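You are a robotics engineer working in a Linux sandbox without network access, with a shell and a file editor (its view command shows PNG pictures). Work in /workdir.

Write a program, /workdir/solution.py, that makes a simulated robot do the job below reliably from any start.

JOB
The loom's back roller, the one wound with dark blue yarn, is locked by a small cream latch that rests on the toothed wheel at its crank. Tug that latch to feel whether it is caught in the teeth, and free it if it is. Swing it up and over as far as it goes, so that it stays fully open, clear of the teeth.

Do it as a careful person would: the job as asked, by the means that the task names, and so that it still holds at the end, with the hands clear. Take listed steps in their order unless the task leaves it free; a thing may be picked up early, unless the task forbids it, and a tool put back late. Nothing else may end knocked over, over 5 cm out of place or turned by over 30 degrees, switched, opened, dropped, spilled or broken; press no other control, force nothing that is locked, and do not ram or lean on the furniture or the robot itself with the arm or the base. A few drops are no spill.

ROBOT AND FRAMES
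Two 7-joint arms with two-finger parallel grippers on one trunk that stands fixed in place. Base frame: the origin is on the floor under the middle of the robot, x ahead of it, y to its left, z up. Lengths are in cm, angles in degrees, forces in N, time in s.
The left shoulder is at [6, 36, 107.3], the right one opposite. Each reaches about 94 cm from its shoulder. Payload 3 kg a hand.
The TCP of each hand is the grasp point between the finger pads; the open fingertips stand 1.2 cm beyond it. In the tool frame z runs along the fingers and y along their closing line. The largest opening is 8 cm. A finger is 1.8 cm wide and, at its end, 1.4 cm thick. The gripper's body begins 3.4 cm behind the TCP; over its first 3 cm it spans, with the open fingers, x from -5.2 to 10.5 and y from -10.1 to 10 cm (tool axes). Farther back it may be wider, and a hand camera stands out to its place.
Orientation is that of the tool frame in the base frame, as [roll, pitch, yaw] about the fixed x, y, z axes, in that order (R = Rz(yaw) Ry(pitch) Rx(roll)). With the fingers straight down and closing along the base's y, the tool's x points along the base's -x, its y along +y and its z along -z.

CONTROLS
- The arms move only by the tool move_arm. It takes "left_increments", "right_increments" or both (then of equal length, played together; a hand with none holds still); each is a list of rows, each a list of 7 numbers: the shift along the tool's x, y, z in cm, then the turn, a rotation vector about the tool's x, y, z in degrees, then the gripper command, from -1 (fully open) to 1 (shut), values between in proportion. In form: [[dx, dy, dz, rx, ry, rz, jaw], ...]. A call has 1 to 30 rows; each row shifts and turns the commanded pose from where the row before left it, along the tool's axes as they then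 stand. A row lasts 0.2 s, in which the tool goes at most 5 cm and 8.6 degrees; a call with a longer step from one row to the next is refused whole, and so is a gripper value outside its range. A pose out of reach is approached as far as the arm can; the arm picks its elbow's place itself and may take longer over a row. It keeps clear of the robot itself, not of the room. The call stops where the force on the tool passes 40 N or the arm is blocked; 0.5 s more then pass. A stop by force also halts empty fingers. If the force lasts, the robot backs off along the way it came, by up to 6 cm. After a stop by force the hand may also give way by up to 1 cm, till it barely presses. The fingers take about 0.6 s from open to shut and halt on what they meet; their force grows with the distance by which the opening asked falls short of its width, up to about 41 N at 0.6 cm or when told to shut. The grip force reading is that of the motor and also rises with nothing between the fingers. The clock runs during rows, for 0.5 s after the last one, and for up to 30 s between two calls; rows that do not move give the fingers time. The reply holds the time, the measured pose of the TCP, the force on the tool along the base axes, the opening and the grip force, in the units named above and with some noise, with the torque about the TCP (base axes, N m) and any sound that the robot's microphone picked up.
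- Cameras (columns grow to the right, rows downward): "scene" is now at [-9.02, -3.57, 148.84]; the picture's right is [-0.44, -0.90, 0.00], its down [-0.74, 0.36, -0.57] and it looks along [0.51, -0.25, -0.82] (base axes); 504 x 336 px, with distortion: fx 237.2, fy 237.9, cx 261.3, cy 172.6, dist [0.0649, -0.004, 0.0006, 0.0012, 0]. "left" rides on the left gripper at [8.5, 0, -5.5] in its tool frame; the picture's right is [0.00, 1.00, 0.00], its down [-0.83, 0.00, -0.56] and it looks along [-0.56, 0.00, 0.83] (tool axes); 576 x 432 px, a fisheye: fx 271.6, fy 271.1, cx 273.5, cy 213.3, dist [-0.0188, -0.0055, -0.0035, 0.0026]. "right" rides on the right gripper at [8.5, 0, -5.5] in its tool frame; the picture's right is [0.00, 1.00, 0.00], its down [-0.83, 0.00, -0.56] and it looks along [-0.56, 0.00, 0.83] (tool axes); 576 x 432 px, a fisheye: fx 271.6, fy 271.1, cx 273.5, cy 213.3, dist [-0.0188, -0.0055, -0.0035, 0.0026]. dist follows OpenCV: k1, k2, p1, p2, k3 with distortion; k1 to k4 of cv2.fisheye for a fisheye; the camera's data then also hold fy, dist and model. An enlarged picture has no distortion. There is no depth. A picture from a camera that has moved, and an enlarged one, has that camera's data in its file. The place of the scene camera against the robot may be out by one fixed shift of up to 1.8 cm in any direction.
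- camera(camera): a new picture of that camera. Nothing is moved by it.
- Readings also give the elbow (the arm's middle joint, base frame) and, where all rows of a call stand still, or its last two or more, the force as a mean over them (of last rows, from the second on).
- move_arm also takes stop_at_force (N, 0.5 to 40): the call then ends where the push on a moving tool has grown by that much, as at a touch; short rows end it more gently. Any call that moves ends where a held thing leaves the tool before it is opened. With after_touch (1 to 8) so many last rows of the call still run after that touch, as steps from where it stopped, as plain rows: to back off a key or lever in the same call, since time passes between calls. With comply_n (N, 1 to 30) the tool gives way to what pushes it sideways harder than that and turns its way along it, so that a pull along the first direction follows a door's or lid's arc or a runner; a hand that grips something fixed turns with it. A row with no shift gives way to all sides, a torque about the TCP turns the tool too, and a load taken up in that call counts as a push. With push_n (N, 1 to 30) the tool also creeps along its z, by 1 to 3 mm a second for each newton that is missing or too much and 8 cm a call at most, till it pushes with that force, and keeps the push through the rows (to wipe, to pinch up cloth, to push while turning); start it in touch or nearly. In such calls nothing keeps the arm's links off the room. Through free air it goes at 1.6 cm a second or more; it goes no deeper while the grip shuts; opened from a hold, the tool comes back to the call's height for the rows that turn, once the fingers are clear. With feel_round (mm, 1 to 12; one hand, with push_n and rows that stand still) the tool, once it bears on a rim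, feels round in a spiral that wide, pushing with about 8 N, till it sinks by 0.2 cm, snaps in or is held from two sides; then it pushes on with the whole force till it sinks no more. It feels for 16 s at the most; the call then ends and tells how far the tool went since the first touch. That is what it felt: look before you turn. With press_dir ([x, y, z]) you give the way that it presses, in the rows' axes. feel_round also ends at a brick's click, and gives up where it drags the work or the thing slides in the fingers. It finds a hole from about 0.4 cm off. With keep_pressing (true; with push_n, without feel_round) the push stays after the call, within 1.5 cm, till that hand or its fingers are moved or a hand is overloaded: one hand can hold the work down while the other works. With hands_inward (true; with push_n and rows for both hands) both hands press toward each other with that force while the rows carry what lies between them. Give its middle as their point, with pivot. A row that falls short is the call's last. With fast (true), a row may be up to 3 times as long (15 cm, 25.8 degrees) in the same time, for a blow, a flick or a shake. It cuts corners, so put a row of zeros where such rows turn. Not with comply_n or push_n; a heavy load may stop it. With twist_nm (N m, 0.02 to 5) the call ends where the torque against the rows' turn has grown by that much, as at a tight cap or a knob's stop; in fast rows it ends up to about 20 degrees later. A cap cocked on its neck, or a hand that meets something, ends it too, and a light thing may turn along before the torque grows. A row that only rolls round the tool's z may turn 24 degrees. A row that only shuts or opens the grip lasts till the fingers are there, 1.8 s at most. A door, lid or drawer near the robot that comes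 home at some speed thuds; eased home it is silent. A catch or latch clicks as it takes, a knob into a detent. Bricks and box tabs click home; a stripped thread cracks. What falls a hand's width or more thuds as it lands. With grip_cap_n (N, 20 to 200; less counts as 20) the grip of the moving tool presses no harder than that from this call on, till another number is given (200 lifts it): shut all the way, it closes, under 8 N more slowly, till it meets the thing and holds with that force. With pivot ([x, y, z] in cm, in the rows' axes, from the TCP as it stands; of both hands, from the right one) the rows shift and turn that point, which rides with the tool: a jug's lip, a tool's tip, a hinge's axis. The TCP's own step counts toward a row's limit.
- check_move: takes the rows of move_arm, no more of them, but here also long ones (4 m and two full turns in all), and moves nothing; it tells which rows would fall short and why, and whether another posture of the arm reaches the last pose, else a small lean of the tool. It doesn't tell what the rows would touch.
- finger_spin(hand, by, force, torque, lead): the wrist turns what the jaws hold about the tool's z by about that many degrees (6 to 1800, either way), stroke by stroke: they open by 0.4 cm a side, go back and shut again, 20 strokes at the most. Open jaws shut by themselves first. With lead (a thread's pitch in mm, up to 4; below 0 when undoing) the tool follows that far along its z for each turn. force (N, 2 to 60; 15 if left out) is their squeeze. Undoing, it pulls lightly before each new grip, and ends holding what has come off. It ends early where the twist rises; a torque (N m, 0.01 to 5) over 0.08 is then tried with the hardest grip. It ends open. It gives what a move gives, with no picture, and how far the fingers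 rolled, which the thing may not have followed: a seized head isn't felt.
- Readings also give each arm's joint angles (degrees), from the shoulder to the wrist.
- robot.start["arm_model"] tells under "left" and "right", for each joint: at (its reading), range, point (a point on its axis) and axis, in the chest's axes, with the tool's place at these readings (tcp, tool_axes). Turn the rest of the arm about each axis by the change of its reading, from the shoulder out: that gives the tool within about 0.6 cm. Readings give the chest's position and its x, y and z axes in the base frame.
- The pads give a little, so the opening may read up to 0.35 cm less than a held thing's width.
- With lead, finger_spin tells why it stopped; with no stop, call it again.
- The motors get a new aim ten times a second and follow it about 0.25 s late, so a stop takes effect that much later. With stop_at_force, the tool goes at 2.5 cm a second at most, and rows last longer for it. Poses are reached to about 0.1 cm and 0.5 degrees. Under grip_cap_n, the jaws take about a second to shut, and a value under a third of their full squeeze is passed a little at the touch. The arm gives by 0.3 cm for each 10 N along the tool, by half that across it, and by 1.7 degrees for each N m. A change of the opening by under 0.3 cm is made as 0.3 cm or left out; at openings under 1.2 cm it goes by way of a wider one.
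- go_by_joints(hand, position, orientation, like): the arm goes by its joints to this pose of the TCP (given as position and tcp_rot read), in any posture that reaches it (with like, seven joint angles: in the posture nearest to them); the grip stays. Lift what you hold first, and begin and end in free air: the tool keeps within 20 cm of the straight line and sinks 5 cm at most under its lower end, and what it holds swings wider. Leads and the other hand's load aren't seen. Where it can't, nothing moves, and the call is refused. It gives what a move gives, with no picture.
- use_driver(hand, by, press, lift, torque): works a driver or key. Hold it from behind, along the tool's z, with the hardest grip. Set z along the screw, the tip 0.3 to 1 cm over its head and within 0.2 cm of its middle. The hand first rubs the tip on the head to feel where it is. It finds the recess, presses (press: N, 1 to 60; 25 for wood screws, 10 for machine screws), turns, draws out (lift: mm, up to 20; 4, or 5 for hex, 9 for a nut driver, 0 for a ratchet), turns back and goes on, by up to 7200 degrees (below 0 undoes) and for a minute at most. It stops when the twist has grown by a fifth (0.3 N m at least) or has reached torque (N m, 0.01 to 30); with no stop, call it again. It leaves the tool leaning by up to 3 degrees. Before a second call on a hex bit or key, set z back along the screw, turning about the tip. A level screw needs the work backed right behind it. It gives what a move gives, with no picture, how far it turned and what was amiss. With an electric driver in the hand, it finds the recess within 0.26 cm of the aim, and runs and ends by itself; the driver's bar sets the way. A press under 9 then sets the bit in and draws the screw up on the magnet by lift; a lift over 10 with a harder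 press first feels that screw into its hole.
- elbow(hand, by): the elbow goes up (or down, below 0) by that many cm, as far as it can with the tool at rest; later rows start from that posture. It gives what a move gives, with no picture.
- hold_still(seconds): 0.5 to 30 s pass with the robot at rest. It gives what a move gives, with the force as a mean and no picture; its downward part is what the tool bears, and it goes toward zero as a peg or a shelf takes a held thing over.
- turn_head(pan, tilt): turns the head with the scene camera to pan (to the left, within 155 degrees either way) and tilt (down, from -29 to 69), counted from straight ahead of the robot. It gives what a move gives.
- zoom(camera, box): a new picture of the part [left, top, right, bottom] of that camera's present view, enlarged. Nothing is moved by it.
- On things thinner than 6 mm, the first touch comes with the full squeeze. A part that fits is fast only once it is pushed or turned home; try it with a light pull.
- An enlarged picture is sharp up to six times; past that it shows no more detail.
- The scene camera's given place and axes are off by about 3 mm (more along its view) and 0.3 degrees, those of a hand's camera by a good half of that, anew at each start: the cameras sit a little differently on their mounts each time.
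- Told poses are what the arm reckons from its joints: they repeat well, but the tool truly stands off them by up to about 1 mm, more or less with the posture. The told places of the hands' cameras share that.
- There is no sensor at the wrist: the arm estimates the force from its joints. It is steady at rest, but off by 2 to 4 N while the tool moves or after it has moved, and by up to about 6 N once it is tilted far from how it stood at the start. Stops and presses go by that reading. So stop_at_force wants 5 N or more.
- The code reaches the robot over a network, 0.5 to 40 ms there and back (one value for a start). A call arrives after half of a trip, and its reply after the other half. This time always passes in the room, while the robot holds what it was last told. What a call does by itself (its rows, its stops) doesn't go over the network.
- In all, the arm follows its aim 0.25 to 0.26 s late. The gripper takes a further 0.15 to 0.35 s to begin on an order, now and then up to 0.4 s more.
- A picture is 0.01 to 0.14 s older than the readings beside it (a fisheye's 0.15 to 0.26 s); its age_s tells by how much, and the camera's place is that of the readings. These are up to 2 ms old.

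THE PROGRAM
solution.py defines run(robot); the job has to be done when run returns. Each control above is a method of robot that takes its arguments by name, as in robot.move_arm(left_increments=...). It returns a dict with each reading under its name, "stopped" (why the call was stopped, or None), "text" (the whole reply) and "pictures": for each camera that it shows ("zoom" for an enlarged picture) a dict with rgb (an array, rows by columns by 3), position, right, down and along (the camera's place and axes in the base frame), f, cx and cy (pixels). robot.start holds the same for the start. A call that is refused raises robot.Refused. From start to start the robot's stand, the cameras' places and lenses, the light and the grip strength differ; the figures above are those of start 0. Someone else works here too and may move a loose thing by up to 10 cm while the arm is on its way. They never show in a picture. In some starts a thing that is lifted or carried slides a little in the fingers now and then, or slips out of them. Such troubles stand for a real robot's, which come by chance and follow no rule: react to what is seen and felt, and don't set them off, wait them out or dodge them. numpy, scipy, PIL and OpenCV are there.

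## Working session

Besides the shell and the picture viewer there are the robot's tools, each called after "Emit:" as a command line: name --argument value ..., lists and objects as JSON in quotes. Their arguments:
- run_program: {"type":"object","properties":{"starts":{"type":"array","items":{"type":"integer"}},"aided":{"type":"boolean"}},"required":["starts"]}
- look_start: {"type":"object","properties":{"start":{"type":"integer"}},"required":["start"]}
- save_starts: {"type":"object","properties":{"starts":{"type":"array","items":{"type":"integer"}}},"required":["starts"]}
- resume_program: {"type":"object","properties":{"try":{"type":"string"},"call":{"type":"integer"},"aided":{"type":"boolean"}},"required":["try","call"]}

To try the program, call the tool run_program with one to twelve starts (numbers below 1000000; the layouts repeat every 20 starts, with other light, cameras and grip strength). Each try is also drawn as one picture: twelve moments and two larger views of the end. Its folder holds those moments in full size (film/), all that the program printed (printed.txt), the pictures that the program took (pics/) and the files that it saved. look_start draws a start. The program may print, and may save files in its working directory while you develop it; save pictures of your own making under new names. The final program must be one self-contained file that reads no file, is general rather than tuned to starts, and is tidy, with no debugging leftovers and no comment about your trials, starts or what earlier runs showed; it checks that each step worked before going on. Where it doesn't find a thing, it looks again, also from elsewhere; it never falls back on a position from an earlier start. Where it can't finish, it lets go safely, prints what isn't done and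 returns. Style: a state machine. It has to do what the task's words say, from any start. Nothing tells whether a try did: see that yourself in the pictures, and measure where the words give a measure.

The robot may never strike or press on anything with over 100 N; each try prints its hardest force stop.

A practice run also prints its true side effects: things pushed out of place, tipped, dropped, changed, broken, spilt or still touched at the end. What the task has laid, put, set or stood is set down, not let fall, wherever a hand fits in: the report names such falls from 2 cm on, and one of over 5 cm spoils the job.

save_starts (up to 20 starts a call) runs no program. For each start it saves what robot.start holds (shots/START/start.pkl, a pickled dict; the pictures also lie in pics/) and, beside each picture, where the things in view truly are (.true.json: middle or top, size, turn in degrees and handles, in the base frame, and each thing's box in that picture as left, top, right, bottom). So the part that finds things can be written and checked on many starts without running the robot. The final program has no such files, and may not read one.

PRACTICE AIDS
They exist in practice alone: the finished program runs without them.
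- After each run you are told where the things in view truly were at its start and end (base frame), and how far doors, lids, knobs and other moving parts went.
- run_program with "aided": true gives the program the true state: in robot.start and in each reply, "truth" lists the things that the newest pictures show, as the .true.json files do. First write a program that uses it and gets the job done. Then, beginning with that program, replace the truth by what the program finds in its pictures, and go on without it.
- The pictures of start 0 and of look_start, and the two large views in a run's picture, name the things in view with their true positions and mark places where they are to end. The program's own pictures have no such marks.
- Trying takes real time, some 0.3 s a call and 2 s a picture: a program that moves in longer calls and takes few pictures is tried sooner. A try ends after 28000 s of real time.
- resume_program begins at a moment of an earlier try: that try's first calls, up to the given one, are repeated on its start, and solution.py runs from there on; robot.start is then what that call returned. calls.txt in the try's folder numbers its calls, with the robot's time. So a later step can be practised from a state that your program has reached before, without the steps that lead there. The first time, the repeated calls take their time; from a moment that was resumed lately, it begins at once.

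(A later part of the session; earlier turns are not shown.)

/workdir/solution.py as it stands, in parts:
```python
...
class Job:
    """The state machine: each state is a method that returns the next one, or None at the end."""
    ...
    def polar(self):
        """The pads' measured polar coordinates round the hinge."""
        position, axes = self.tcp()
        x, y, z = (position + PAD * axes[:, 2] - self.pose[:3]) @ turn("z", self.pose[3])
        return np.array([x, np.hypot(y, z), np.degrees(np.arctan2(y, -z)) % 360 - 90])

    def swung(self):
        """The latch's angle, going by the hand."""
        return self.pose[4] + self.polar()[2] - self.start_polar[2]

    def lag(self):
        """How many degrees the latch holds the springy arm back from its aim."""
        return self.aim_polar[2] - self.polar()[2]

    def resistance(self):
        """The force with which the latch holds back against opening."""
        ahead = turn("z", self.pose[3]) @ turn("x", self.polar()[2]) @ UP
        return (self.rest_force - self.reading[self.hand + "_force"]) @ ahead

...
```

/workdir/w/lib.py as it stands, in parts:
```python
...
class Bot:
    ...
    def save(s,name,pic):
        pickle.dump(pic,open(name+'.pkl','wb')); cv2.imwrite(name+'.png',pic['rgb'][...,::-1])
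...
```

```bash
cd /workdir && cp solution.py w/solution_v1.py && cat solution.py
```

```text
"""Open the latch (pawl) of a loom's back roller.

The loom's frame has its origin on the latch's hinge: x runs along the hinge toward
the crank, y toward the back of the loom, z up. A latch pose is (x, y, z, yaw, angle):
that frame in the robot's base frame, and how far the latch is turned open about x.
Lengths are in cm, angles in degrees, forces in N.
"""
import cv2
import numpy as np
from scipy.ndimage import map_coordinates
from scipy.spatial import ConvexHull
from scipy.spatial.transform import Rotation

UP = np.array([0.0, 0.0, 1.0])
SIDE = {"left": 1, "right": -1}
WIDE, AJAR, SHUT = -1.0, 0.2, 1.0       # gripper commands

AXLE = (4.65, -0.78)                    # the roller's axis (y, z)
PINCH = (0.45, 4.15, 56.7)              # the pads on the shut latch's tab: x, radius, bearing from y
PAD = 0.6                               # that spot of the pads lies so far beyond the TCP
TAB_WIDTH = 1.55
OUT_OF_TEETH = 12
FULLY_OPEN = 100

TUG = 9                                 # degrees
FIRMEST = 25                            # the hardest pull allowed on the latch
STIFFNESS = 1.45                        # the arm's pull for each degree that it is held back

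# The TCP in the loom's frame, and the heading of the hand's camera from x.
HIGH_VIEW, SIDE_VIEW, BACK_VIEW = ((9, 1, 17), 0), ((9, 0, 9), 0), ((3.5, 2, 11), 90)
# For looking again: the head's pan, the hands' heading and their distance ahead.
LOOKOUTS = [(0, 0, 48), (30, 35, 52), (-30, -35, 52), (0, 0, 64)]
# The least scores that count as having seen the thing.
PLAIN_LOOM, PLAIN_LATCH = 0.35, 0.28


# ---------------------------------------------------------------- geometry

def turn(axis, degrees):
    return Rotation.from_euler(axis, degrees, degrees=True).as_matrix()


def ring(centre, radius, n=24):
    t = np.linspace(0, 2 * np.pi, n, endpoint=False)
    return np.asarray(centre) + radius * np.column_stack([np.cos(t), np.sin(t)])


def drawn_out(outline, xs):
    return np.array([[x, y, z] for x in xs for y, z in outline], float)


def to_base(pose, points):
    return np.asarray(points, float) @ turn("z", pose[3]).T + pose[:3]


def placed(poses, points):
    """Loom-frame points in the base frame, for each row of poses."""
    return points @ turn("z", poses[:, 3:4]).transpose(0, 2, 1) + poses[:, None, :3]


def fingers_down(camera_yaw):
    """The upright tool's axes, with its camera standing out toward this heading."""
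    return turn("z", camera_yaw) @ np.diag([1.0, -1.0, -1.0])


def rows_along(start, way, jaw, step=3.0, twist=7.0):
    """Rows for move_arm that lead from one (position, axes) through those of the way."""
    rows = []
    position, axes = start
    for goal, goal_axes in way:
        spin = Rotation.from_matrix(axes.T @ goal_axes).as_rotvec(degrees=True)
        n = int(max(np.linalg.norm(goal - position) / step, np.linalg.norm(spin) / twist)) + 1
        for _ in range(n):
            rows.append([*(axes.T @ (goal - position) / n).tolist(), *(spin / n).tolist(), jaw])
            axes = axes @ Rotation.from_rotvec(spin / n, degrees=True).as_matrix()
        position = goal
    return rows


# ---------------------------------------------------------------- pictures

def project(pic, points):
    """Pixels of base-frame points; those behind the camera land outside the picture."""
    d = points - pic["position"]
    x, y, z = d @ pic["right"], d @ pic["down"], d @ pic["along"]
    if pic.get("model") == "fisheye":
        r = np.hypot(x, y) + 1e-9
        t = np.arctan2(r, z)
        gain = t * np.polyval([*pic["dist"][::-1], 1], t * t) / r
    else:
        gain = 1 / np.maximum(z, 1e-3)
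        if pic.get("model") == "radial":
            r2 = np.minimum((x * x + y * y) * gain * gain, 4)
            gain = gain * (1 + pic["dist"][0] * r2 + pic["dist"][1] * r2 * r2)
    pixels = np.stack([pic["f"] * x * gain + pic["cx"],
                       pic.get("fy", pic["f"]) * y * gain + pic["cy"]], -1)
    return np.where((z > 1)[..., None], pixels, -1e3)


def look_up(image, pic, points, outside=0.0):
    pixels = project(pic, points)
    return map_coordinates(image, [pixels[..., 1], pixels[..., 0]], order=1, cval=outside)


def ramp(value, low, high):
    return np.clip((value - low) / (high - low), 0, 1)


def colour_masks(pic):
    """How much each pixel looks like wood and like dark blue, against the picture's own greys."""
    rgb = cv2.GaussianBlur(pic["rgb"].astype(np.float32), (0, 0), 0.8) + 4
    warmth, light = np.log(rgb[..., 0] / rgb[..., 2]), rgb.mean(-1)
    grey = (light > 60) & (light < 235) & (np.abs(warmth) < 0.45)
    cast, level = (np.median(warmth[grey]), np.median(light[grey])) if grey.any() else (0, 128)
    wood = ramp(warmth - cast, 0.2, 0.5) * ramp(light / level, 0.3, 0.6)
    blue = ramp(cast - warmth, 0.05, 0.22) * ramp(-light / level, -0.8, -0.55) * ramp(light, 10, 16)
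    return wood, blue


def shades(pic, blur):
    """For each colour, an image that is higher on things of that colour than beside them."""
    rgb = np.log(cv2.GaussianBlur(pic["rgb"].astype(np.float32), (0, 0), blur) + 12)
    warmth = rgb[..., 0] - rgb[..., 2]
    return {"wood": warmth, "cream": -warmth, "blue": -0.5 * rgb[..., 0]}


def search(score, poses, spread, rounds, keep, brood=12):
    """The best pose and its score, from ever finer scatter round the best of the given poses."""
    rng = np.random.default_rng(0)
    for k in range(rounds):
        scores = np.concatenate([score(poses[i:i + 1000]) for i in range(0, len(poses), 1000)])
        best = poses[np.argsort(-scores)[:keep]]
        scatter = rng.normal(size=(keep * brood, len(spread))) * spread * 0.72 ** k
        poses = np.vstack([best, best.repeat(keep * brood // len(best), 0) + scatter])
    return best[0], scores.max()


# ---------------------------------------------------------------- the loom from afar

YARN = drawn_out([(4.2, -0.6), (4.2, 0.8)], [-11.5, -13, -16, -22, -30, -38, -46, -54, -59])
BARE = drawn_out([AXLE, (4.6, 0.8)], [-9.5, -8, -62.5, -64])
WOOD = np.vstack([
    drawn_out(ring(AXLE, 2.5, 6), [3.3]),
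    drawn_out([AXLE], [-6, -4, 1.5]),
    drawn_out([(7.8, -1.2), (4.6, 1.6), (0, 0.5), (-5, -2.2), (-5, -6), (-10, -5), (-16, -8)], [-1.6]),
])


def find_loom(pics):
    """A rough latch pose, from the long blue roller with the crank and side frame at its end."""
    masks = [colour_masks(pic) for pic in pics]

    def score(poses):
        yarn, bare, wood = (placed(poses, points) for points in (YARN, BARE, WOOD))
        total = 0
        for pic, (is_wood, is_blue) in zip(pics, masks):
            wound = look_up(is_blue, pic, yarn).mean(1) - 0.5 * look_up(is_blue, pic, bare).mean(1)
            total += np.sqrt(np.maximum(wound, 0) + 0.02) * look_up(is_wood, pic, wood).mean(1)
        return total / len(pics)

    grid = np.mgrid[20:115:1.5, -80:80:1.5, 55:100:1.5].reshape(3, -1).T
    votes = sum(look_up(is_blue, pic, grid) for pic, (_, is_blue) in zip(pics, masks))
    seeds = grid[np.argsort(-votes)[:2000]]
    poses = np.vstack([np.pad(seeds - turn("z", yaw) @ [-15, *AXLE], ((0, 0), (0, 2))) + [0, 0, 0, yaw, 0]
                       for yaw in range(0, 360, 10)])
    return search(score, poses, [2, 2, 1.5, 5, 0], rounds=9, keep=150)


# ---------------------------------------------------------------- the latch from close by

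class Part:
    """A convex piece of the loom: a y-z outline drawn out along x and grown by a rounded rim."""

    def __init__(self, colour, outline, x_span, rim=0.0):
        ball = np.array([v for v in np.ndindex(3, 3, 3) if v != (1, 1, 1)]) - 1.0
        ball *= rim / np.linalg.norm(ball, axis=1, keepdims=True)
        hull = ConvexHull((drawn_out(outline, x_span)[:, None] + ball).reshape(-1, 3))
        self.colour = colour
        self.swings = colour == "cream"
        self.corners = hull.points[hull.vertices]
        self.faces = np.unique(hull.equations.round(6), axis=0)

    def hides(self, eye, points, angle):
        """Which of the points lie behind this part."""
        axes = turn("x", angle * self.swings)
        height = self.faces[:, :3] @ (eye @ axes) + self.faces[:, 3]
        slope = (points - eye) @ axes @ self.faces[:, :3].T
        t = -height / np.where(slope == 0, 1e-9, slope)
        enter, leave = np.where(slope < 0, t, 0).max(1), np.where(slope >= 0, t, 1).min(1)
        return enter < np.minimum(leave, 0.995)

    def outline(self, eye, angle):
        """Points on this part's silhouette, and the outward direction at each."""
        corners = self.corners @ turn("x", angle * self.swings).T
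        middle, rays = corners.mean(0), corners - eye
        across = np.linalg.svd([middle - eye])[2][1:]
        loop = corners[ConvexHull(rays @ across.T / (rays @ (middle - eye))[:, None]).vertices]
        loop = np.vstack([loop, loop[:1]])
        sides = np.diff(loop, axis=0)
        ends = np.r_[0, np.linalg.norm(sides, axis=1).cumsum()]
        at = np.arange(0.05, ends[-1], 0.12 if self.swings else 0.35)
        points = np.column_stack([np.interp(at, ends, c) for c in loop.T])
        out = np.cross(sides[np.searchsorted(ends, at) - 1], points - eye)
        out *= np.sign(((points - middle) * out).sum(1, keepdims=True))
        return points, out / np.linalg.norm(out, axis=1, keepdims=True)


LATCH = [
    Part("cream", [(1.9, 1.62), (2.66, 1.62), (2.66, 3.84), (1.9, 3.84)], (-0.2, 1.08), 0.15),  # tab
    Part("cream", [*ring((0, 0), 0.7, 10), (2.11, 0.91), (2.3, 1.8), (1.74, 1.5)], (-0.37, 0.37)),  # lever
    Part("cream", [(2.11, 0.91), (3.26, 1.23), (2.9, 1.72), (2.3, 1.8)], (-0.37, 0.37)),  # nose
]
LOOM = [
    Part("wood", ring(AXLE, 3.05), (2.96, 3.67), 0.35),  # crank disc
    Part("wood", [*ring((5.58, -1.45), 3.33), (2.5, 1.99), (0, 1.12), (-6, -1.94), (-6, -8.13), (4, -5.19)],
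         (-2.25, -1.05), 0.35),  # side frame
    Part("blue", ring(AXLE, 2.42), (-20, -10.6)),  # yarn
    Part(None, ring(AXLE, 2.42), (-10.6, -7.6)),  # bare end of the roller
    Part(None, ring(AXLE, 1.0), (-7.6, 3)),  # axle
    Part(None, ring(AXLE, 2.7), (-0.37, 0.37)),  # toothed wheel
]


def edge_score(views, pose, parts, gap):
    """A function that rates poses near this one by the colour step across the parts' outlines."""
    edges = []
    for pic, shade in views:
        eye = (pic["position"] - pose[:3]) @ turn("z", pose[3])
        for part in (p for p in parts if p.colour):
            points, out = part.outline(eye, pose[4])
            seen = (points[:, 0] > -19.5) & (points[:, 1] > -5.5)  # short of the model's cut ends
            for other in LATCH + LOOM:
                if other is not part:
                    seen &= ~other.hides(eye, points, pose[4])
            pairs = np.vstack([(points - gap * out)[seen], (points + gap * out)[seen]])
            edges.append((pic, shade[part.colour], part.swings, pairs))
    count = max(1, sum(len(pairs) for *_, pairs in edges) // 2)

    def score(poses):
        total = 0
        swing = turn("x", poses[:, 4:5] - pose[4]).transpose(0, 2, 1)
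        for pic, image, swings, pairs in edges:
            values = look_up(image, pic, placed(poses, pairs @ swing if swings else pairs), np.nan)
            inside, outside = np.split(values, 2, axis=1)
            total += np.tanh(np.nan_to_num(inside - outside) / 0.5).sum(1)
        return total / count

    return score


def fit_latch(pics, guess):
    """The latch pose that suits these close pictures best, and how plainly the best of them shows it."""
    soft, sharp = ([(pic, shades(pic, blur)) for pic in pics] for blur in (4.0, 1.5))

    def refine(views, pose, parts, gap, spread, rounds, keep):
        return search(edge_score(views, pose, parts, gap), pose[None], spread, rounds, keep)

    pose, _ = refine(soft, guess, LOOM, 0.5, [1.2, 1.2, 1.2, 2, 0], 8, 60)
    pose, _ = refine(soft, pose, LOOM, 0.2, [0.5, 0.5, 0.5, 1, 0], 8, 25)
    pose, _ = max((refine(soft, np.r_[pose[:4], angle], LATCH + LOOM, 0.2, [0.3, 0.3, 0.3, 0.5, 3], 6, 10)
                   for angle in range(0, 101, 10)), key=lambda fit: fit[1])
    pose, _ = refine(sharp, pose, LATCH + LOOM, 0.08, [0.1, 0.1, 0.1, 0.4, 1.5], 9, 15)
    plain = max(min(edge_score([view], pose, parts, 0.12)(pose[None])[0] for parts in (LATCH, LOOM))
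                for view in sharp)
    return pose, plain


# ---------------------------------------------------------------- the job

class Job:
    """The state machine: each state is a method that returns the next one, or None at the end."""

    def __init__(self, robot):
        self.robot = robot
        self.reading = robot.start
        self.hand = None                # the working hand
        self.spare_hands = []
        self.jaw = {"left": WIDE, "right": WIDE}
        self.pose = None                # the latch, as last seen
        self.lean = 0.0                 # how far the hand leans back over the whole swing
        self.aim = self.aim_polar = self.start_polar = self.rest_force = None
        self.surveys = self.grasps = 0
        self.undone = "the latch was not found"

    # ------------------------------------------------------------ moving

    def tcp(self, hand=None):
        hand = hand or self.hand
        return np.array(self.reading[hand + "_position"], float), turn("xyz", self.reading[hand + "_tcp_rot"])

    def play(self, rows, hand=None, **options):
        """Run these rows and let the hand settle; False if they were stopped."""
        hand = hand or self.hand
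        rows = rows + [[0, 0, 0, 0, 0, 0, self.jaw[hand]]] * 2
        for i in range(0, len(rows), 30):
            self.reading = self.robot.move_arm(**{hand + "_increments": rows[i:i + 30]}, **options)
            if self.reading["stopped"]:
                return False
        return True

    def travel(self, goal, axes, hand=None):
        """Go up, across and down to a pose; False if the hand did not get there."""
        hand = hand or self.hand
        start = self.tcp(hand)
        top = max(start[0][2], goal[2])
        way = [(np.r_[start[0][:2], top], start[1]), (np.r_[goal[:2], top], axes), (goal, axes)]
        self.play(rows_along(start, way, self.jaw[hand]), hand)
        return not self.reading["stopped"] and np.linalg.norm(self.tcp(hand)[0] - goal) < 1

    def set_jaw(self, jaw, **options):
        self.jaw[self.hand] = jaw
        self.play([[0, 0, 0, 0, 0, 0, jaw]] * 3, **options)

    def park(self, hand):
        self.jaw[hand] = WIDE
        self.travel(np.array([45, 36 * SIDE[hand], 106.0]), fingers_down(180), hand)

    def let_go(self):
        """Open the fingers a little, and draw them straight up off the latch."""
        self.set_jaw(AJAR)
        position, axes = self.tcp()
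        self.play(rows_along((position, axes), [(position + 6 * UP, axes)], AJAR, step=1.0))

    # ------------------------------------------------------------ looking

    def picture(self, camera):
        return self.robot.camera(camera=camera)["pictures"][camera]

    def close_up(self, view):
        """An enlarged picture of the crank end from one of the views, or None if it can't be had."""
        place, heading = view
        self.jaw[self.hand] = WIDE
        if not self.travel(to_base(self.pose, place), fingers_down(self.pose[3] + heading)):
            return None
        pic = self.picture(self.hand)
        middle = to_base(self.pose, [0, 1.5, 1])
        half = pic["f"] * np.arctan(8.5 / np.linalg.norm(middle - pic["position"]))
        size = pic["rgb"].shape[1::-1]
        centre = np.clip(project(pic, middle), half, np.subtract(size, half))
        box = [int(v) for v in (*(centre - half), *(centre + half))]
        return self.robot.zoom(camera=self.hand, box=box)["pictures"]["zoom"]

    def look_at_latch(self, views):
        """Update the latch's pose from these views; False if they don't show it."""
        pics = [pic for pic in map(self.close_up, views) if pic is not None]
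        if len(pics) < len(views):
            return False
        pose, plain = fit_latch(pics, self.pose)
        if plain < PLAIN_LATCH:
            return False
        self.pose = pose
        return True

    # ------------------------------------------------------------ the tab's arc

    def on_arc(self, x, radius, bearing):
        """The tool's pose when the pads are at these polar coordinates round the hinge."""
        swung = np.clip((bearing - PINCH[2] - self.pose[4]) / FULLY_OPEN, 0, 1)
        axes = turn("z", self.pose[3]) @ turn("x", -self.lean * swung) @ fingers_down(90)
        return to_base(self.pose, turn("x", bearing) @ [x, radius, 0]) - PAD * axes[:, 2], axes

    def polar(self):
        """The pads' measured polar coordinates round the hinge."""
        position, axes = self.tcp()
        x, y, z = (position + PAD * axes[:, 2] - self.pose[:3]) @ turn("z", self.pose[3])
        return np.array([x, np.hypot(y, z), np.degrees(np.arctan2(y, -z)) % 360 - 90])

    def swung(self):
        """The latch's angle, going by the hand."""
        return self.pose[4] + self.polar()[2] - self.start_polar[2]

    def lag(self):
        """How many degrees the latch holds the springy arm back from its aim."""
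        return self.aim_polar[2] - self.polar()[2]

    def resistance(self):
        """The force with which the latch holds back against opening."""
        ahead = turn("z", self.pose[3]) @ turn("x", self.polar()[2]) @ UP
        return (self.rest_force - self.reading[self.hand + "_force"]) @ ahead

    def holds_tab(self):
        return abs(self.reading[self.hand + "_grip_width"] - TAB_WIDTH) < 0.35

    def pull(self, degrees):
        """Carry the tab round its hinge, giving way to its sideways push; False if the hold is lost."""
        pushed = (self.polar() - self.aim_polar)[:2]
        shift = np.r_[pushed - np.clip(pushed, -0.15, 0.15), degrees]
        n = int(abs(degrees) / 3) + 1
        way = [self.on_arc(*(self.aim_polar + shift * (k + 1) / n)) for k in range(n)]
        rows = rows_along(self.aim, way, SHUT)
        self.aim, self.aim_polar = way[-1], self.aim_polar + shift
        return self.play(rows) and self.holds_tab()

    # ------------------------------------------------------------ states

    def survey(self):
        """Find the blue roller's crank end; after the first time, look from other places."""
        if self.surveys > len(LOOKOUTS):
            return self.leave
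        if self.surveys:
            pan, heading, ahead = LOOKOUTS[self.surveys - 1]
            for hand, side in SIDE.items():
                self.jaw[hand] = WIDE
                self.travel(np.array([ahead, 24 * side, 108.0]), fingers_down(180 + heading), hand)
            self.robot.turn_head(pan=pan, tilt=45)
        self.surveys += 1
        self.pose, plain = find_loom([self.picture(camera) for camera in ("scene", "left", "right")])
        if plain < PLAIN_LOOM:
            return self.survey
        outside = to_base(self.pose, [18, 0, 0])
        self.spare_hands = sorted(SIDE, key=lambda hand: -SIDE[hand] * outside[1])
        return self.choose_hand

    def choose_hand(self):
        """Take the next hand, the one on the crank's side first, and look from a safe height."""
        if not self.spare_hands:
            return self.survey
        self.hand = self.spare_hands.pop(0)
        self.park("right" if self.hand == "left" else "left")
        return self.inspect if self.look_at_latch([HIGH_VIEW]) else self.choose_hand

    def inspect(self):
        """Measure the latch from two sides: before each grasp, and as the proof that it stays open."""
        if not self.look_at_latch([SIDE_VIEW, BACK_VIEW]):
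            return self.choose_hand
        print(f"The latch stands at {self.pose[4]:.0f} degrees.")
        if self.pose[4] > FULLY_OPEN - 4:
            self.undone = None
            return self.leave
        self.undone = "the latch is not fully open"
        return self.plan if self.grasps < 5 else self.leave

    def plan(self):
        """Find the least backward lean with which the arm reaches the whole swing, with some to spare."""
        bearings = PINCH[2] + np.linspace(self.pose[4], FULLY_OPEN + 5, 8)
        outward = self.pose[:3] - [6, 36 * SIDE[self.hand], self.pose[2]]
        spare = 0.5 * outward / np.linalg.norm(outward)
        for self.lean in (0, 5, 10, 15):
            way = [(position + spare, axes) for position, axes in (self.on_arc(*PINCH[:2], b) for b in bearings)]
            rows = rows_along(self.tcp(), way, AJAR, step=50, twist=90)
            if "every row is in reach" in self.robot.check_move(**{self.hand + "_increments": rows})["text"]:
                return self.grasp
        self.undone = "the latch is out of reach"
        return self.choose_hand

    def grasp(self):
        """Come down astride the thumb tab and pinch it along the hinge, so that it can swivel in the pads."""
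        self.grasps += 1
        goal, axes = self.on_arc(*PINCH[:2], PINCH[2] + self.pose[4])
        self.jaw[self.hand] = AJAR
        if not self.travel(goal + 3 * UP, axes):
            return self.release
        if not self.play(rows_along(self.tcp(), [(goal, axes)], AJAR, step=0.4), stop_at_force=7):
            if self.tcp()[0][2] > goal[2] + 0.6:
                return self.release
            self.play([[0, 0, -0.5, 0, 0, 0, AJAR]])    # a fingertip met the side frame
        self.aim, self.aim_polar = self.tcp(), self.polar()
        self.rest_force = np.array(self.reading[self.hand + "_force"])
        self.set_jaw(SHUT, grip_cap_n=30)
        if not self.holds_tab():
            return self.release
        self.start_polar = self.polar()
        return self.tug if self.pose[4] < OUT_OF_TEETH else self.swing

    def tug(self):
        """A short, light pull: a caught latch holds the hand back, a loose one comes along."""
        if not self.pull(TUG):
            return self.release
        caught = self.lag() > TUG / 2 or self.resistance() > 7
        print(f"Tug: the latch gave {self.swung() - self.pose[4]:.0f} of {TUG} degrees at "
              f"{self.resistance():.0f} N, so it is {'caught' if caught else 'not caught'}.")
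        return self.free if caught else self.swing

    def free(self):
        """Rock the latch in the teeth with a firm grip, tugging a little harder each time."""
        self.set_jaw(SHUT, grip_cap_n=200)
        for limit in (12, 18, FIRMEST):
            held = self.pull(-self.lag() - 3)
            while held and self.resistance() < limit and self.lag() < limit / STIFFNESS:
                if self.swung() > OUT_OF_TEETH:
                    print("The latch has come free of the teeth.")
                    return self.swing
                held = self.pull(3)
            if not held:
                return self.release
        self.undone = "the latch is caught in the teeth and does not come free"
        self.pull(-self.lag())
        self.let_go()
        return self.leave

    def swing(self):
        """Carry the tab up and over, at last in small steps till the end stop holds the hand back."""
        lags = []
        while not lags or self.swung() < FULLY_OPEN - 14:
            if not self.pull(np.clip(FULLY_OPEN - 10 - self.swung(), 3, 12)):
                return self.release
            lags.append(self.lag())
            if self.resistance() > FIRMEST or lags[-1] > FIRMEST / STIFFNESS:
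                self.pull(-self.lag())
                return self.release
        running = np.median(lags) if len(lags) > 1 else 0
        while self.lag() < running + 5 and self.swung() < FULLY_OPEN + 12:
            if not self.pull(3):
                return self.release
        self.pull(min(0, running + 2 - self.lag()))     # ease off, yet keep it on the stop
        return self.release

    def release(self):
        self.let_go()
        return self.inspect

    def leave(self):
        if self.hand:
            self.park(self.hand)
        return None


def run(robot):
    job = Job(robot)
    state = job.survey
    try:
        while state:
            state = state()
    except robot.Refused as refusal:
        print("The robot refused a call:", refusal)
        if job.hand:
            job.let_go()
    print(f"Not done: {job.undone}." if job.undone else "Done: the latch stays fully open, and the hands are clear.")
```

Emit:
run_program --starts '[0,11,1]'

```text
start 0: the program ran to its end; ended at 68 s after 42 calls; force stops 0; side effects: none; picture: runs/009_start0/film.png
truly, at the start (base frame, cm): warp beam pawl middle [70.4, -6.2, 80.2], turned to -0.0 degrees (shut 0.0, open 100.0); cone of yarn middle [72.5, 41.4, 80.5], turned -65.0 degrees; cone of yarn middle [61.9, 50.6, 80.5], turned -65.0 degrees
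truly, at the end (base frame, cm): warp beam pawl middle [73.1, -3.4, 79.7], turned to 100.0 degrees (shut 0.0, open 100.0); cone of yarn middle [61.9, 50.6, 80.5], turned -65.0 degrees; cone of yarn middle [72.5, 41.4, 80.5], turned -65.0 degrees; reel of cord middle [54.8, 61.9, 77.0], turned 135.0 degrees
truly, parts that move: warp beam pawl turns from 0 (shut) to 100 (open) degrees: -0 at the start, -0 to 100 on the way, 100 at the end; warp beam crank turns from 0 (shut) to 360 (open) degrees: -0 at the start, -0 to -0 on the way, -0 at the end
The latch stands at -3 degrees.
Tug: the latch gave 5 of 9 degrees at 4 N, so it is not caught.
The latch stands at 100 degrees.
Done: the latch stays fully open, and the hands are clear.

start 11: the program ran to its end; ended at 67 s after 41 calls; force stops 0; side effects: none; picture: runs/009_start11/film.png
truly, at the start (base frame, cm): warp beam pawl middle [73.9, -2.6, 80.2], turned to -0.0 degrees (shut 0.0, open 100.0); warp beam crank middle [96.5, -29.3, 77.5], turned to -0.0 degrees (shut 0.0, open 360.0); cone of yarn middle [76.0, 44.9, 80.5], turned -65.0 degrees; cone of yarn middle [65.4, 54.1, 80.5], turned -65.0 degrees
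truly, at the end (base frame, cm): warp beam pawl middle [76.6, 0.1, 79.7], turned to 100.0 degrees (shut 0.0, open 100.0); cone of yarn middle [65.4, 54.1, 80.5], turned -65.0 degrees; cone of yarn middle [76.0, 44.9, 80.5], turned -65.0 degrees; reel of cord middle [58.3, 65.4, 77.0], turned 135.0 degrees
truly, parts that move: warp beam pawl turns from 0 (shut) to 100 (open) degrees: -0 at the start, -0 to 100 on the way, 100 at the end; warp beam crank turns from 0 (shut) to 360 (open) degrees: -0 at the start, -0 to -0 on the way, -0 at the end
The latch stands at -1 degrees.
Tug: the latch gave 7 of 9 degrees at 2 N, so it is not caught.
The latch stands at 100 degrees.
Done: the latch stays fully open, and the hands are clear.

start 1: the program ran to its end; ended at 66 s after 41 calls; force stops 0; side effects: none; picture: runs/009_start1/film.png
truly, at the start (base frame, cm): warp beam pawl middle [63.3, 0.9, 80.2], turned to -0.0 degrees (shut 0.0, open 100.0); warp beam crank middle [85.9, -25.8, 77.5], turned to -0.0 degrees (shut 0.0, open 360.0); cone of yarn middle [65.4, 48.4, 80.5], turned -65.0 degrees; cone of yarn middle [54.8, 57.6, 80.5], turned -65.0 degrees; warp bundle middle [88.6, -2.5, 71.4]; warp bundle middle [90.8, -4.6, 71.2]; warp bundle middle [86.7, 3.5, 74.0]; warp bundle middle [85.0, 5.7, 74.4]; warp bundle middle [92.9, -6.7, 71.3]
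truly, at the end (base frame, cm): warp beam pawl middle [66.0, 3.6, 79.7], turned to 100.0 degrees (shut 0.0, open 100.0); cone of yarn middle [54.8, 57.6, 80.5], turned -65.0 degrees; cone of yarn middle [65.4, 48.4, 80.5], turned -65.0 degrees; reel of cord middle [47.7, 68.9, 77.0], turned 135.0 degrees
truly, parts that move: warp beam pawl turns from 0 (shut) to 100 (open) degrees: -0 at the start, -0 to 100 on the way, 100 at the end; warp beam crank turns from 0 (shut) to 360 (open) degrees: -0 at the start, -0 to -0 on the way, -0 at the end
The latch stands at -0 degrees.
Tug: the latch gave 6 of 9 degrees at 3 N, so it is not caught.
The latch stands at 100 degrees.
Done: the latch stays fully open, and the hands are clear.
```

View /workdir/runs/009_start0/film.png

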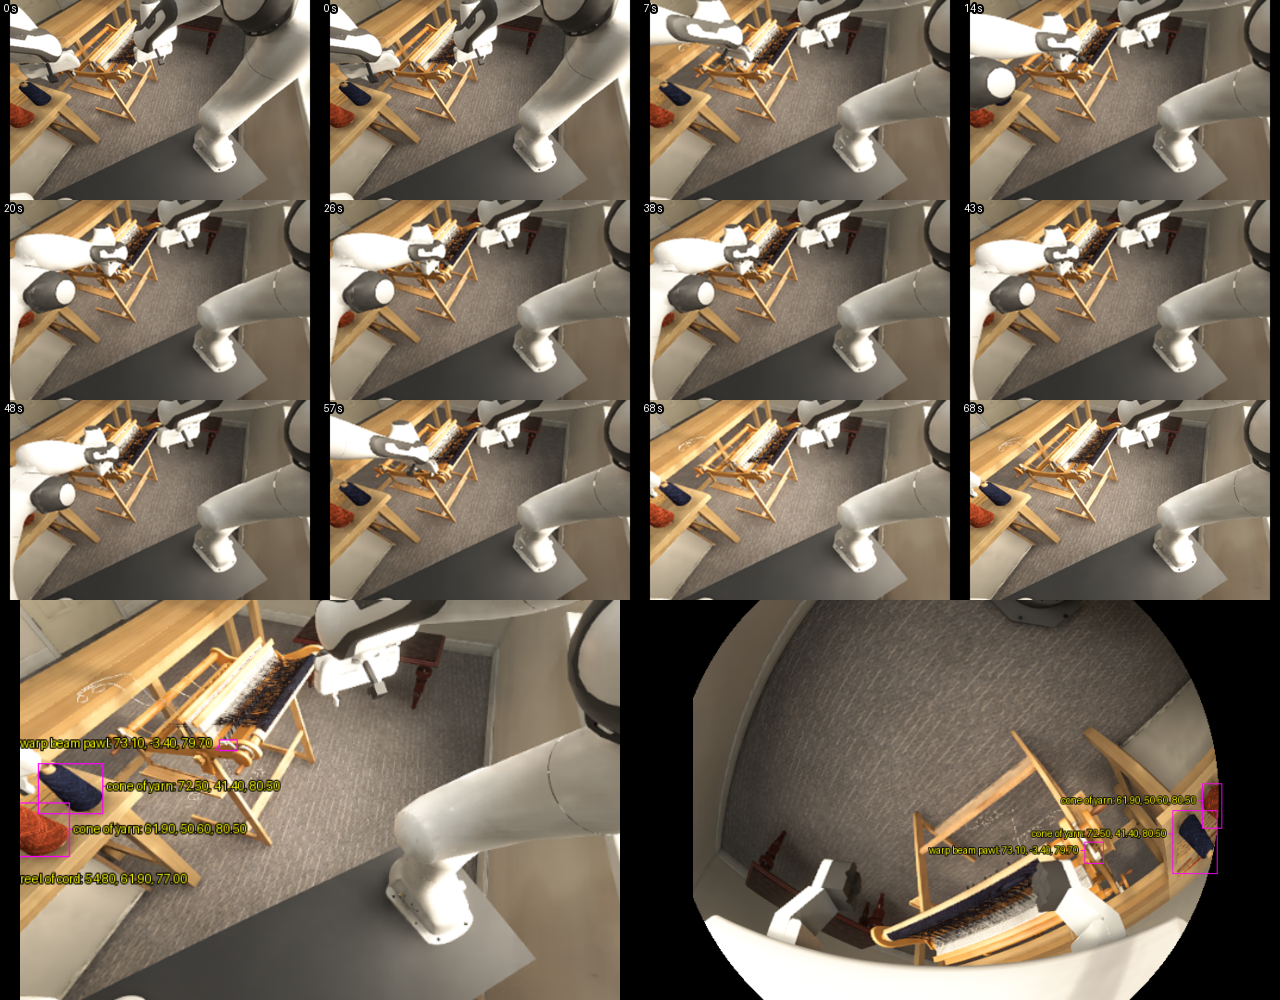

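```bash
cd /workdir && cat runs/009_start0/calls.txt | cut -c1-220; ls runs/009_start0 runs/009_start0/pics
```

```text
1 0.0 s camera
2 0.1 s camera
3 0.1 s camera
4 4.0 s move_arm
5 6.7 s move_arm
6 6.7 s camera
7 6.8 s zoom
8 9.7 s move_arm
9 9.7 s camera
10 9.7 s zoom
11 13.6 s move_arm
12 13.6 s camera
13 13.7 s zoom
14 15.1 s check_move
15 17.6 s move_arm
16 20.1 s move_arm
17 22.6 s move_arm
18 24.4 s move_arm
19 26.3 s move_arm
20 28.2 s move_arm
21 30.1 s move_arm
22 32.0 s move_arm
23 34.0 s move_arm
24 35.9 s move_arm
25 37.8 s move_arm
26 39.1 s move_arm
27 40.5 s move_arm
28 41.8 s move_arm
29 43.1 s move_arm
30 44.4 s move_arm
31 45.7 s move_arm
32 47.0 s move_arm
33 48.4 s move_arm
34 50.7 s move_arm
35 53.0 s move_arm
36 56.9 s move_arm
37 57.0 s camera
38 57.0 s zoom
39 60.9 s move_arm
40 61.0 s camera
41 61.0 s zoom
42 67.8 s move_arm
runs/009_start0:
calls.txt
film
film.png
pics
printed.txt
solution.py

runs/009_start0/pics:
000_left.json
000_left.png
000_right.json
000_right.png
000_scene.json
000_scene.png
001_scene.json
001_scene.png
002_left.json
002_left.png
003_right.json
003_right.png
007_left.json
007_left.png
008_zoom.json
008_zoom.png
010_left.json
010_left.png
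011_zoom.json
011_zoom.png
014_left.json
014_left.png
015_zoom.json
015_zoom.png
046_left.json
046_left.png
047_zoom.json
047_zoom.png
049_left.json
049_left.png
050_zoom.json
050_zoom.png
```

```bash
cd /workdir && python -c "
from PIL import Image
ims=[Image.open(f'runs/009_start0/pics/{n}_zoom.png') for n in ('008','011','015','047','050')]
print([i.size for i in ims])
W=Image.new('RGB',(1500,1000))
for k,i in enumerate(ims): W.paste(i.resize((500,500)),((k%3)*500,(k//3)*500))
W.save('w/view_a.png')
"
```

```text
[(576, 576), (576, 576), (576, 576), (576, 576), (576, 576)]
```

View /workdir/w/view_a.png

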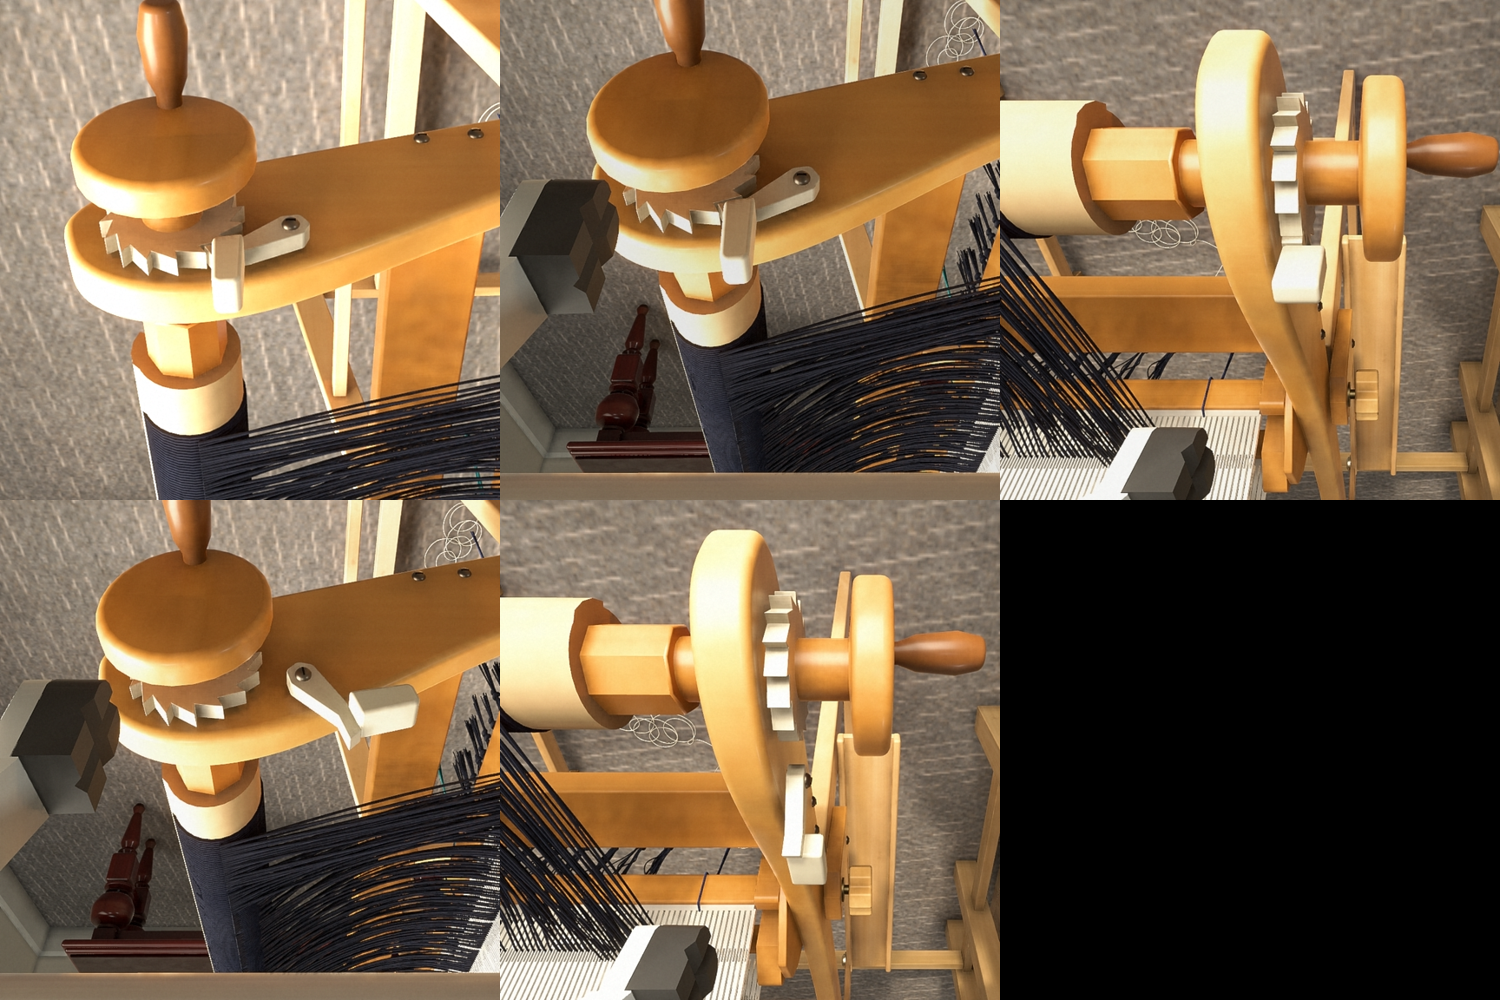

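```bash
cd /workdir && cat > w/probe.py <<'EOF'


# ---- instrumentation
import json, time, pickle
_log = []
_fl, _ft, _pull, _sj = find_loom, fit_latch, Job.pull, Job.set_jaw
def find_loom(pics):
    t = time.process_time(); r = _fl(pics)
    _log.append(("loom", np.round(r[0], 2).tolist(), round(float(r[1]), 3), round(time.process_time() - t, 1))); return r
def fit_latch(pics, guess):
    t = time.process_time(); r = _ft(pics, guess)
    _log.append(("fit%d" % len(pics), np.round(r[0], 2).tolist(), round(float(r[1]), 3), round(time.process_time() - t, 1))); return r
def pull(self, d):
    r = _pull(self, d)
    _log.append(("pull", round(float(d), 1), "swung %.1f lag %.1f res %.1f" % (self.swung(), self.lag(), self.resistance()), np.round((self.polar() - self.aim_polar)[:2], 2).tolist(), self.reading[self.hand + "_grip_width"], self.reading[self.hand + "_force"], self.reading["stopped"], self.lean))
    return r
def set_jaw(self, jaw, **o):
    _sj(self, jaw, **o)
    _log.append(("jaw", jaw, np.round(self.polar(), 2).tolist(), self.reading[self.hand + "_grip_width"], self.reading[self.hand + "_force"], self.reading[self.hand + "_grasp_force"]))
Job.pull, Job.set_jaw = pull, set_jaw
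_run = run
def run(robot):
    try:
        _run(robot)
    finally:
        open("log.txt", "w").write("\n".join(map(str, _log)) + "\n")
EOF
cat w/solution_v1.py w/probe.py > solution.py
```

```text
(no output)
```

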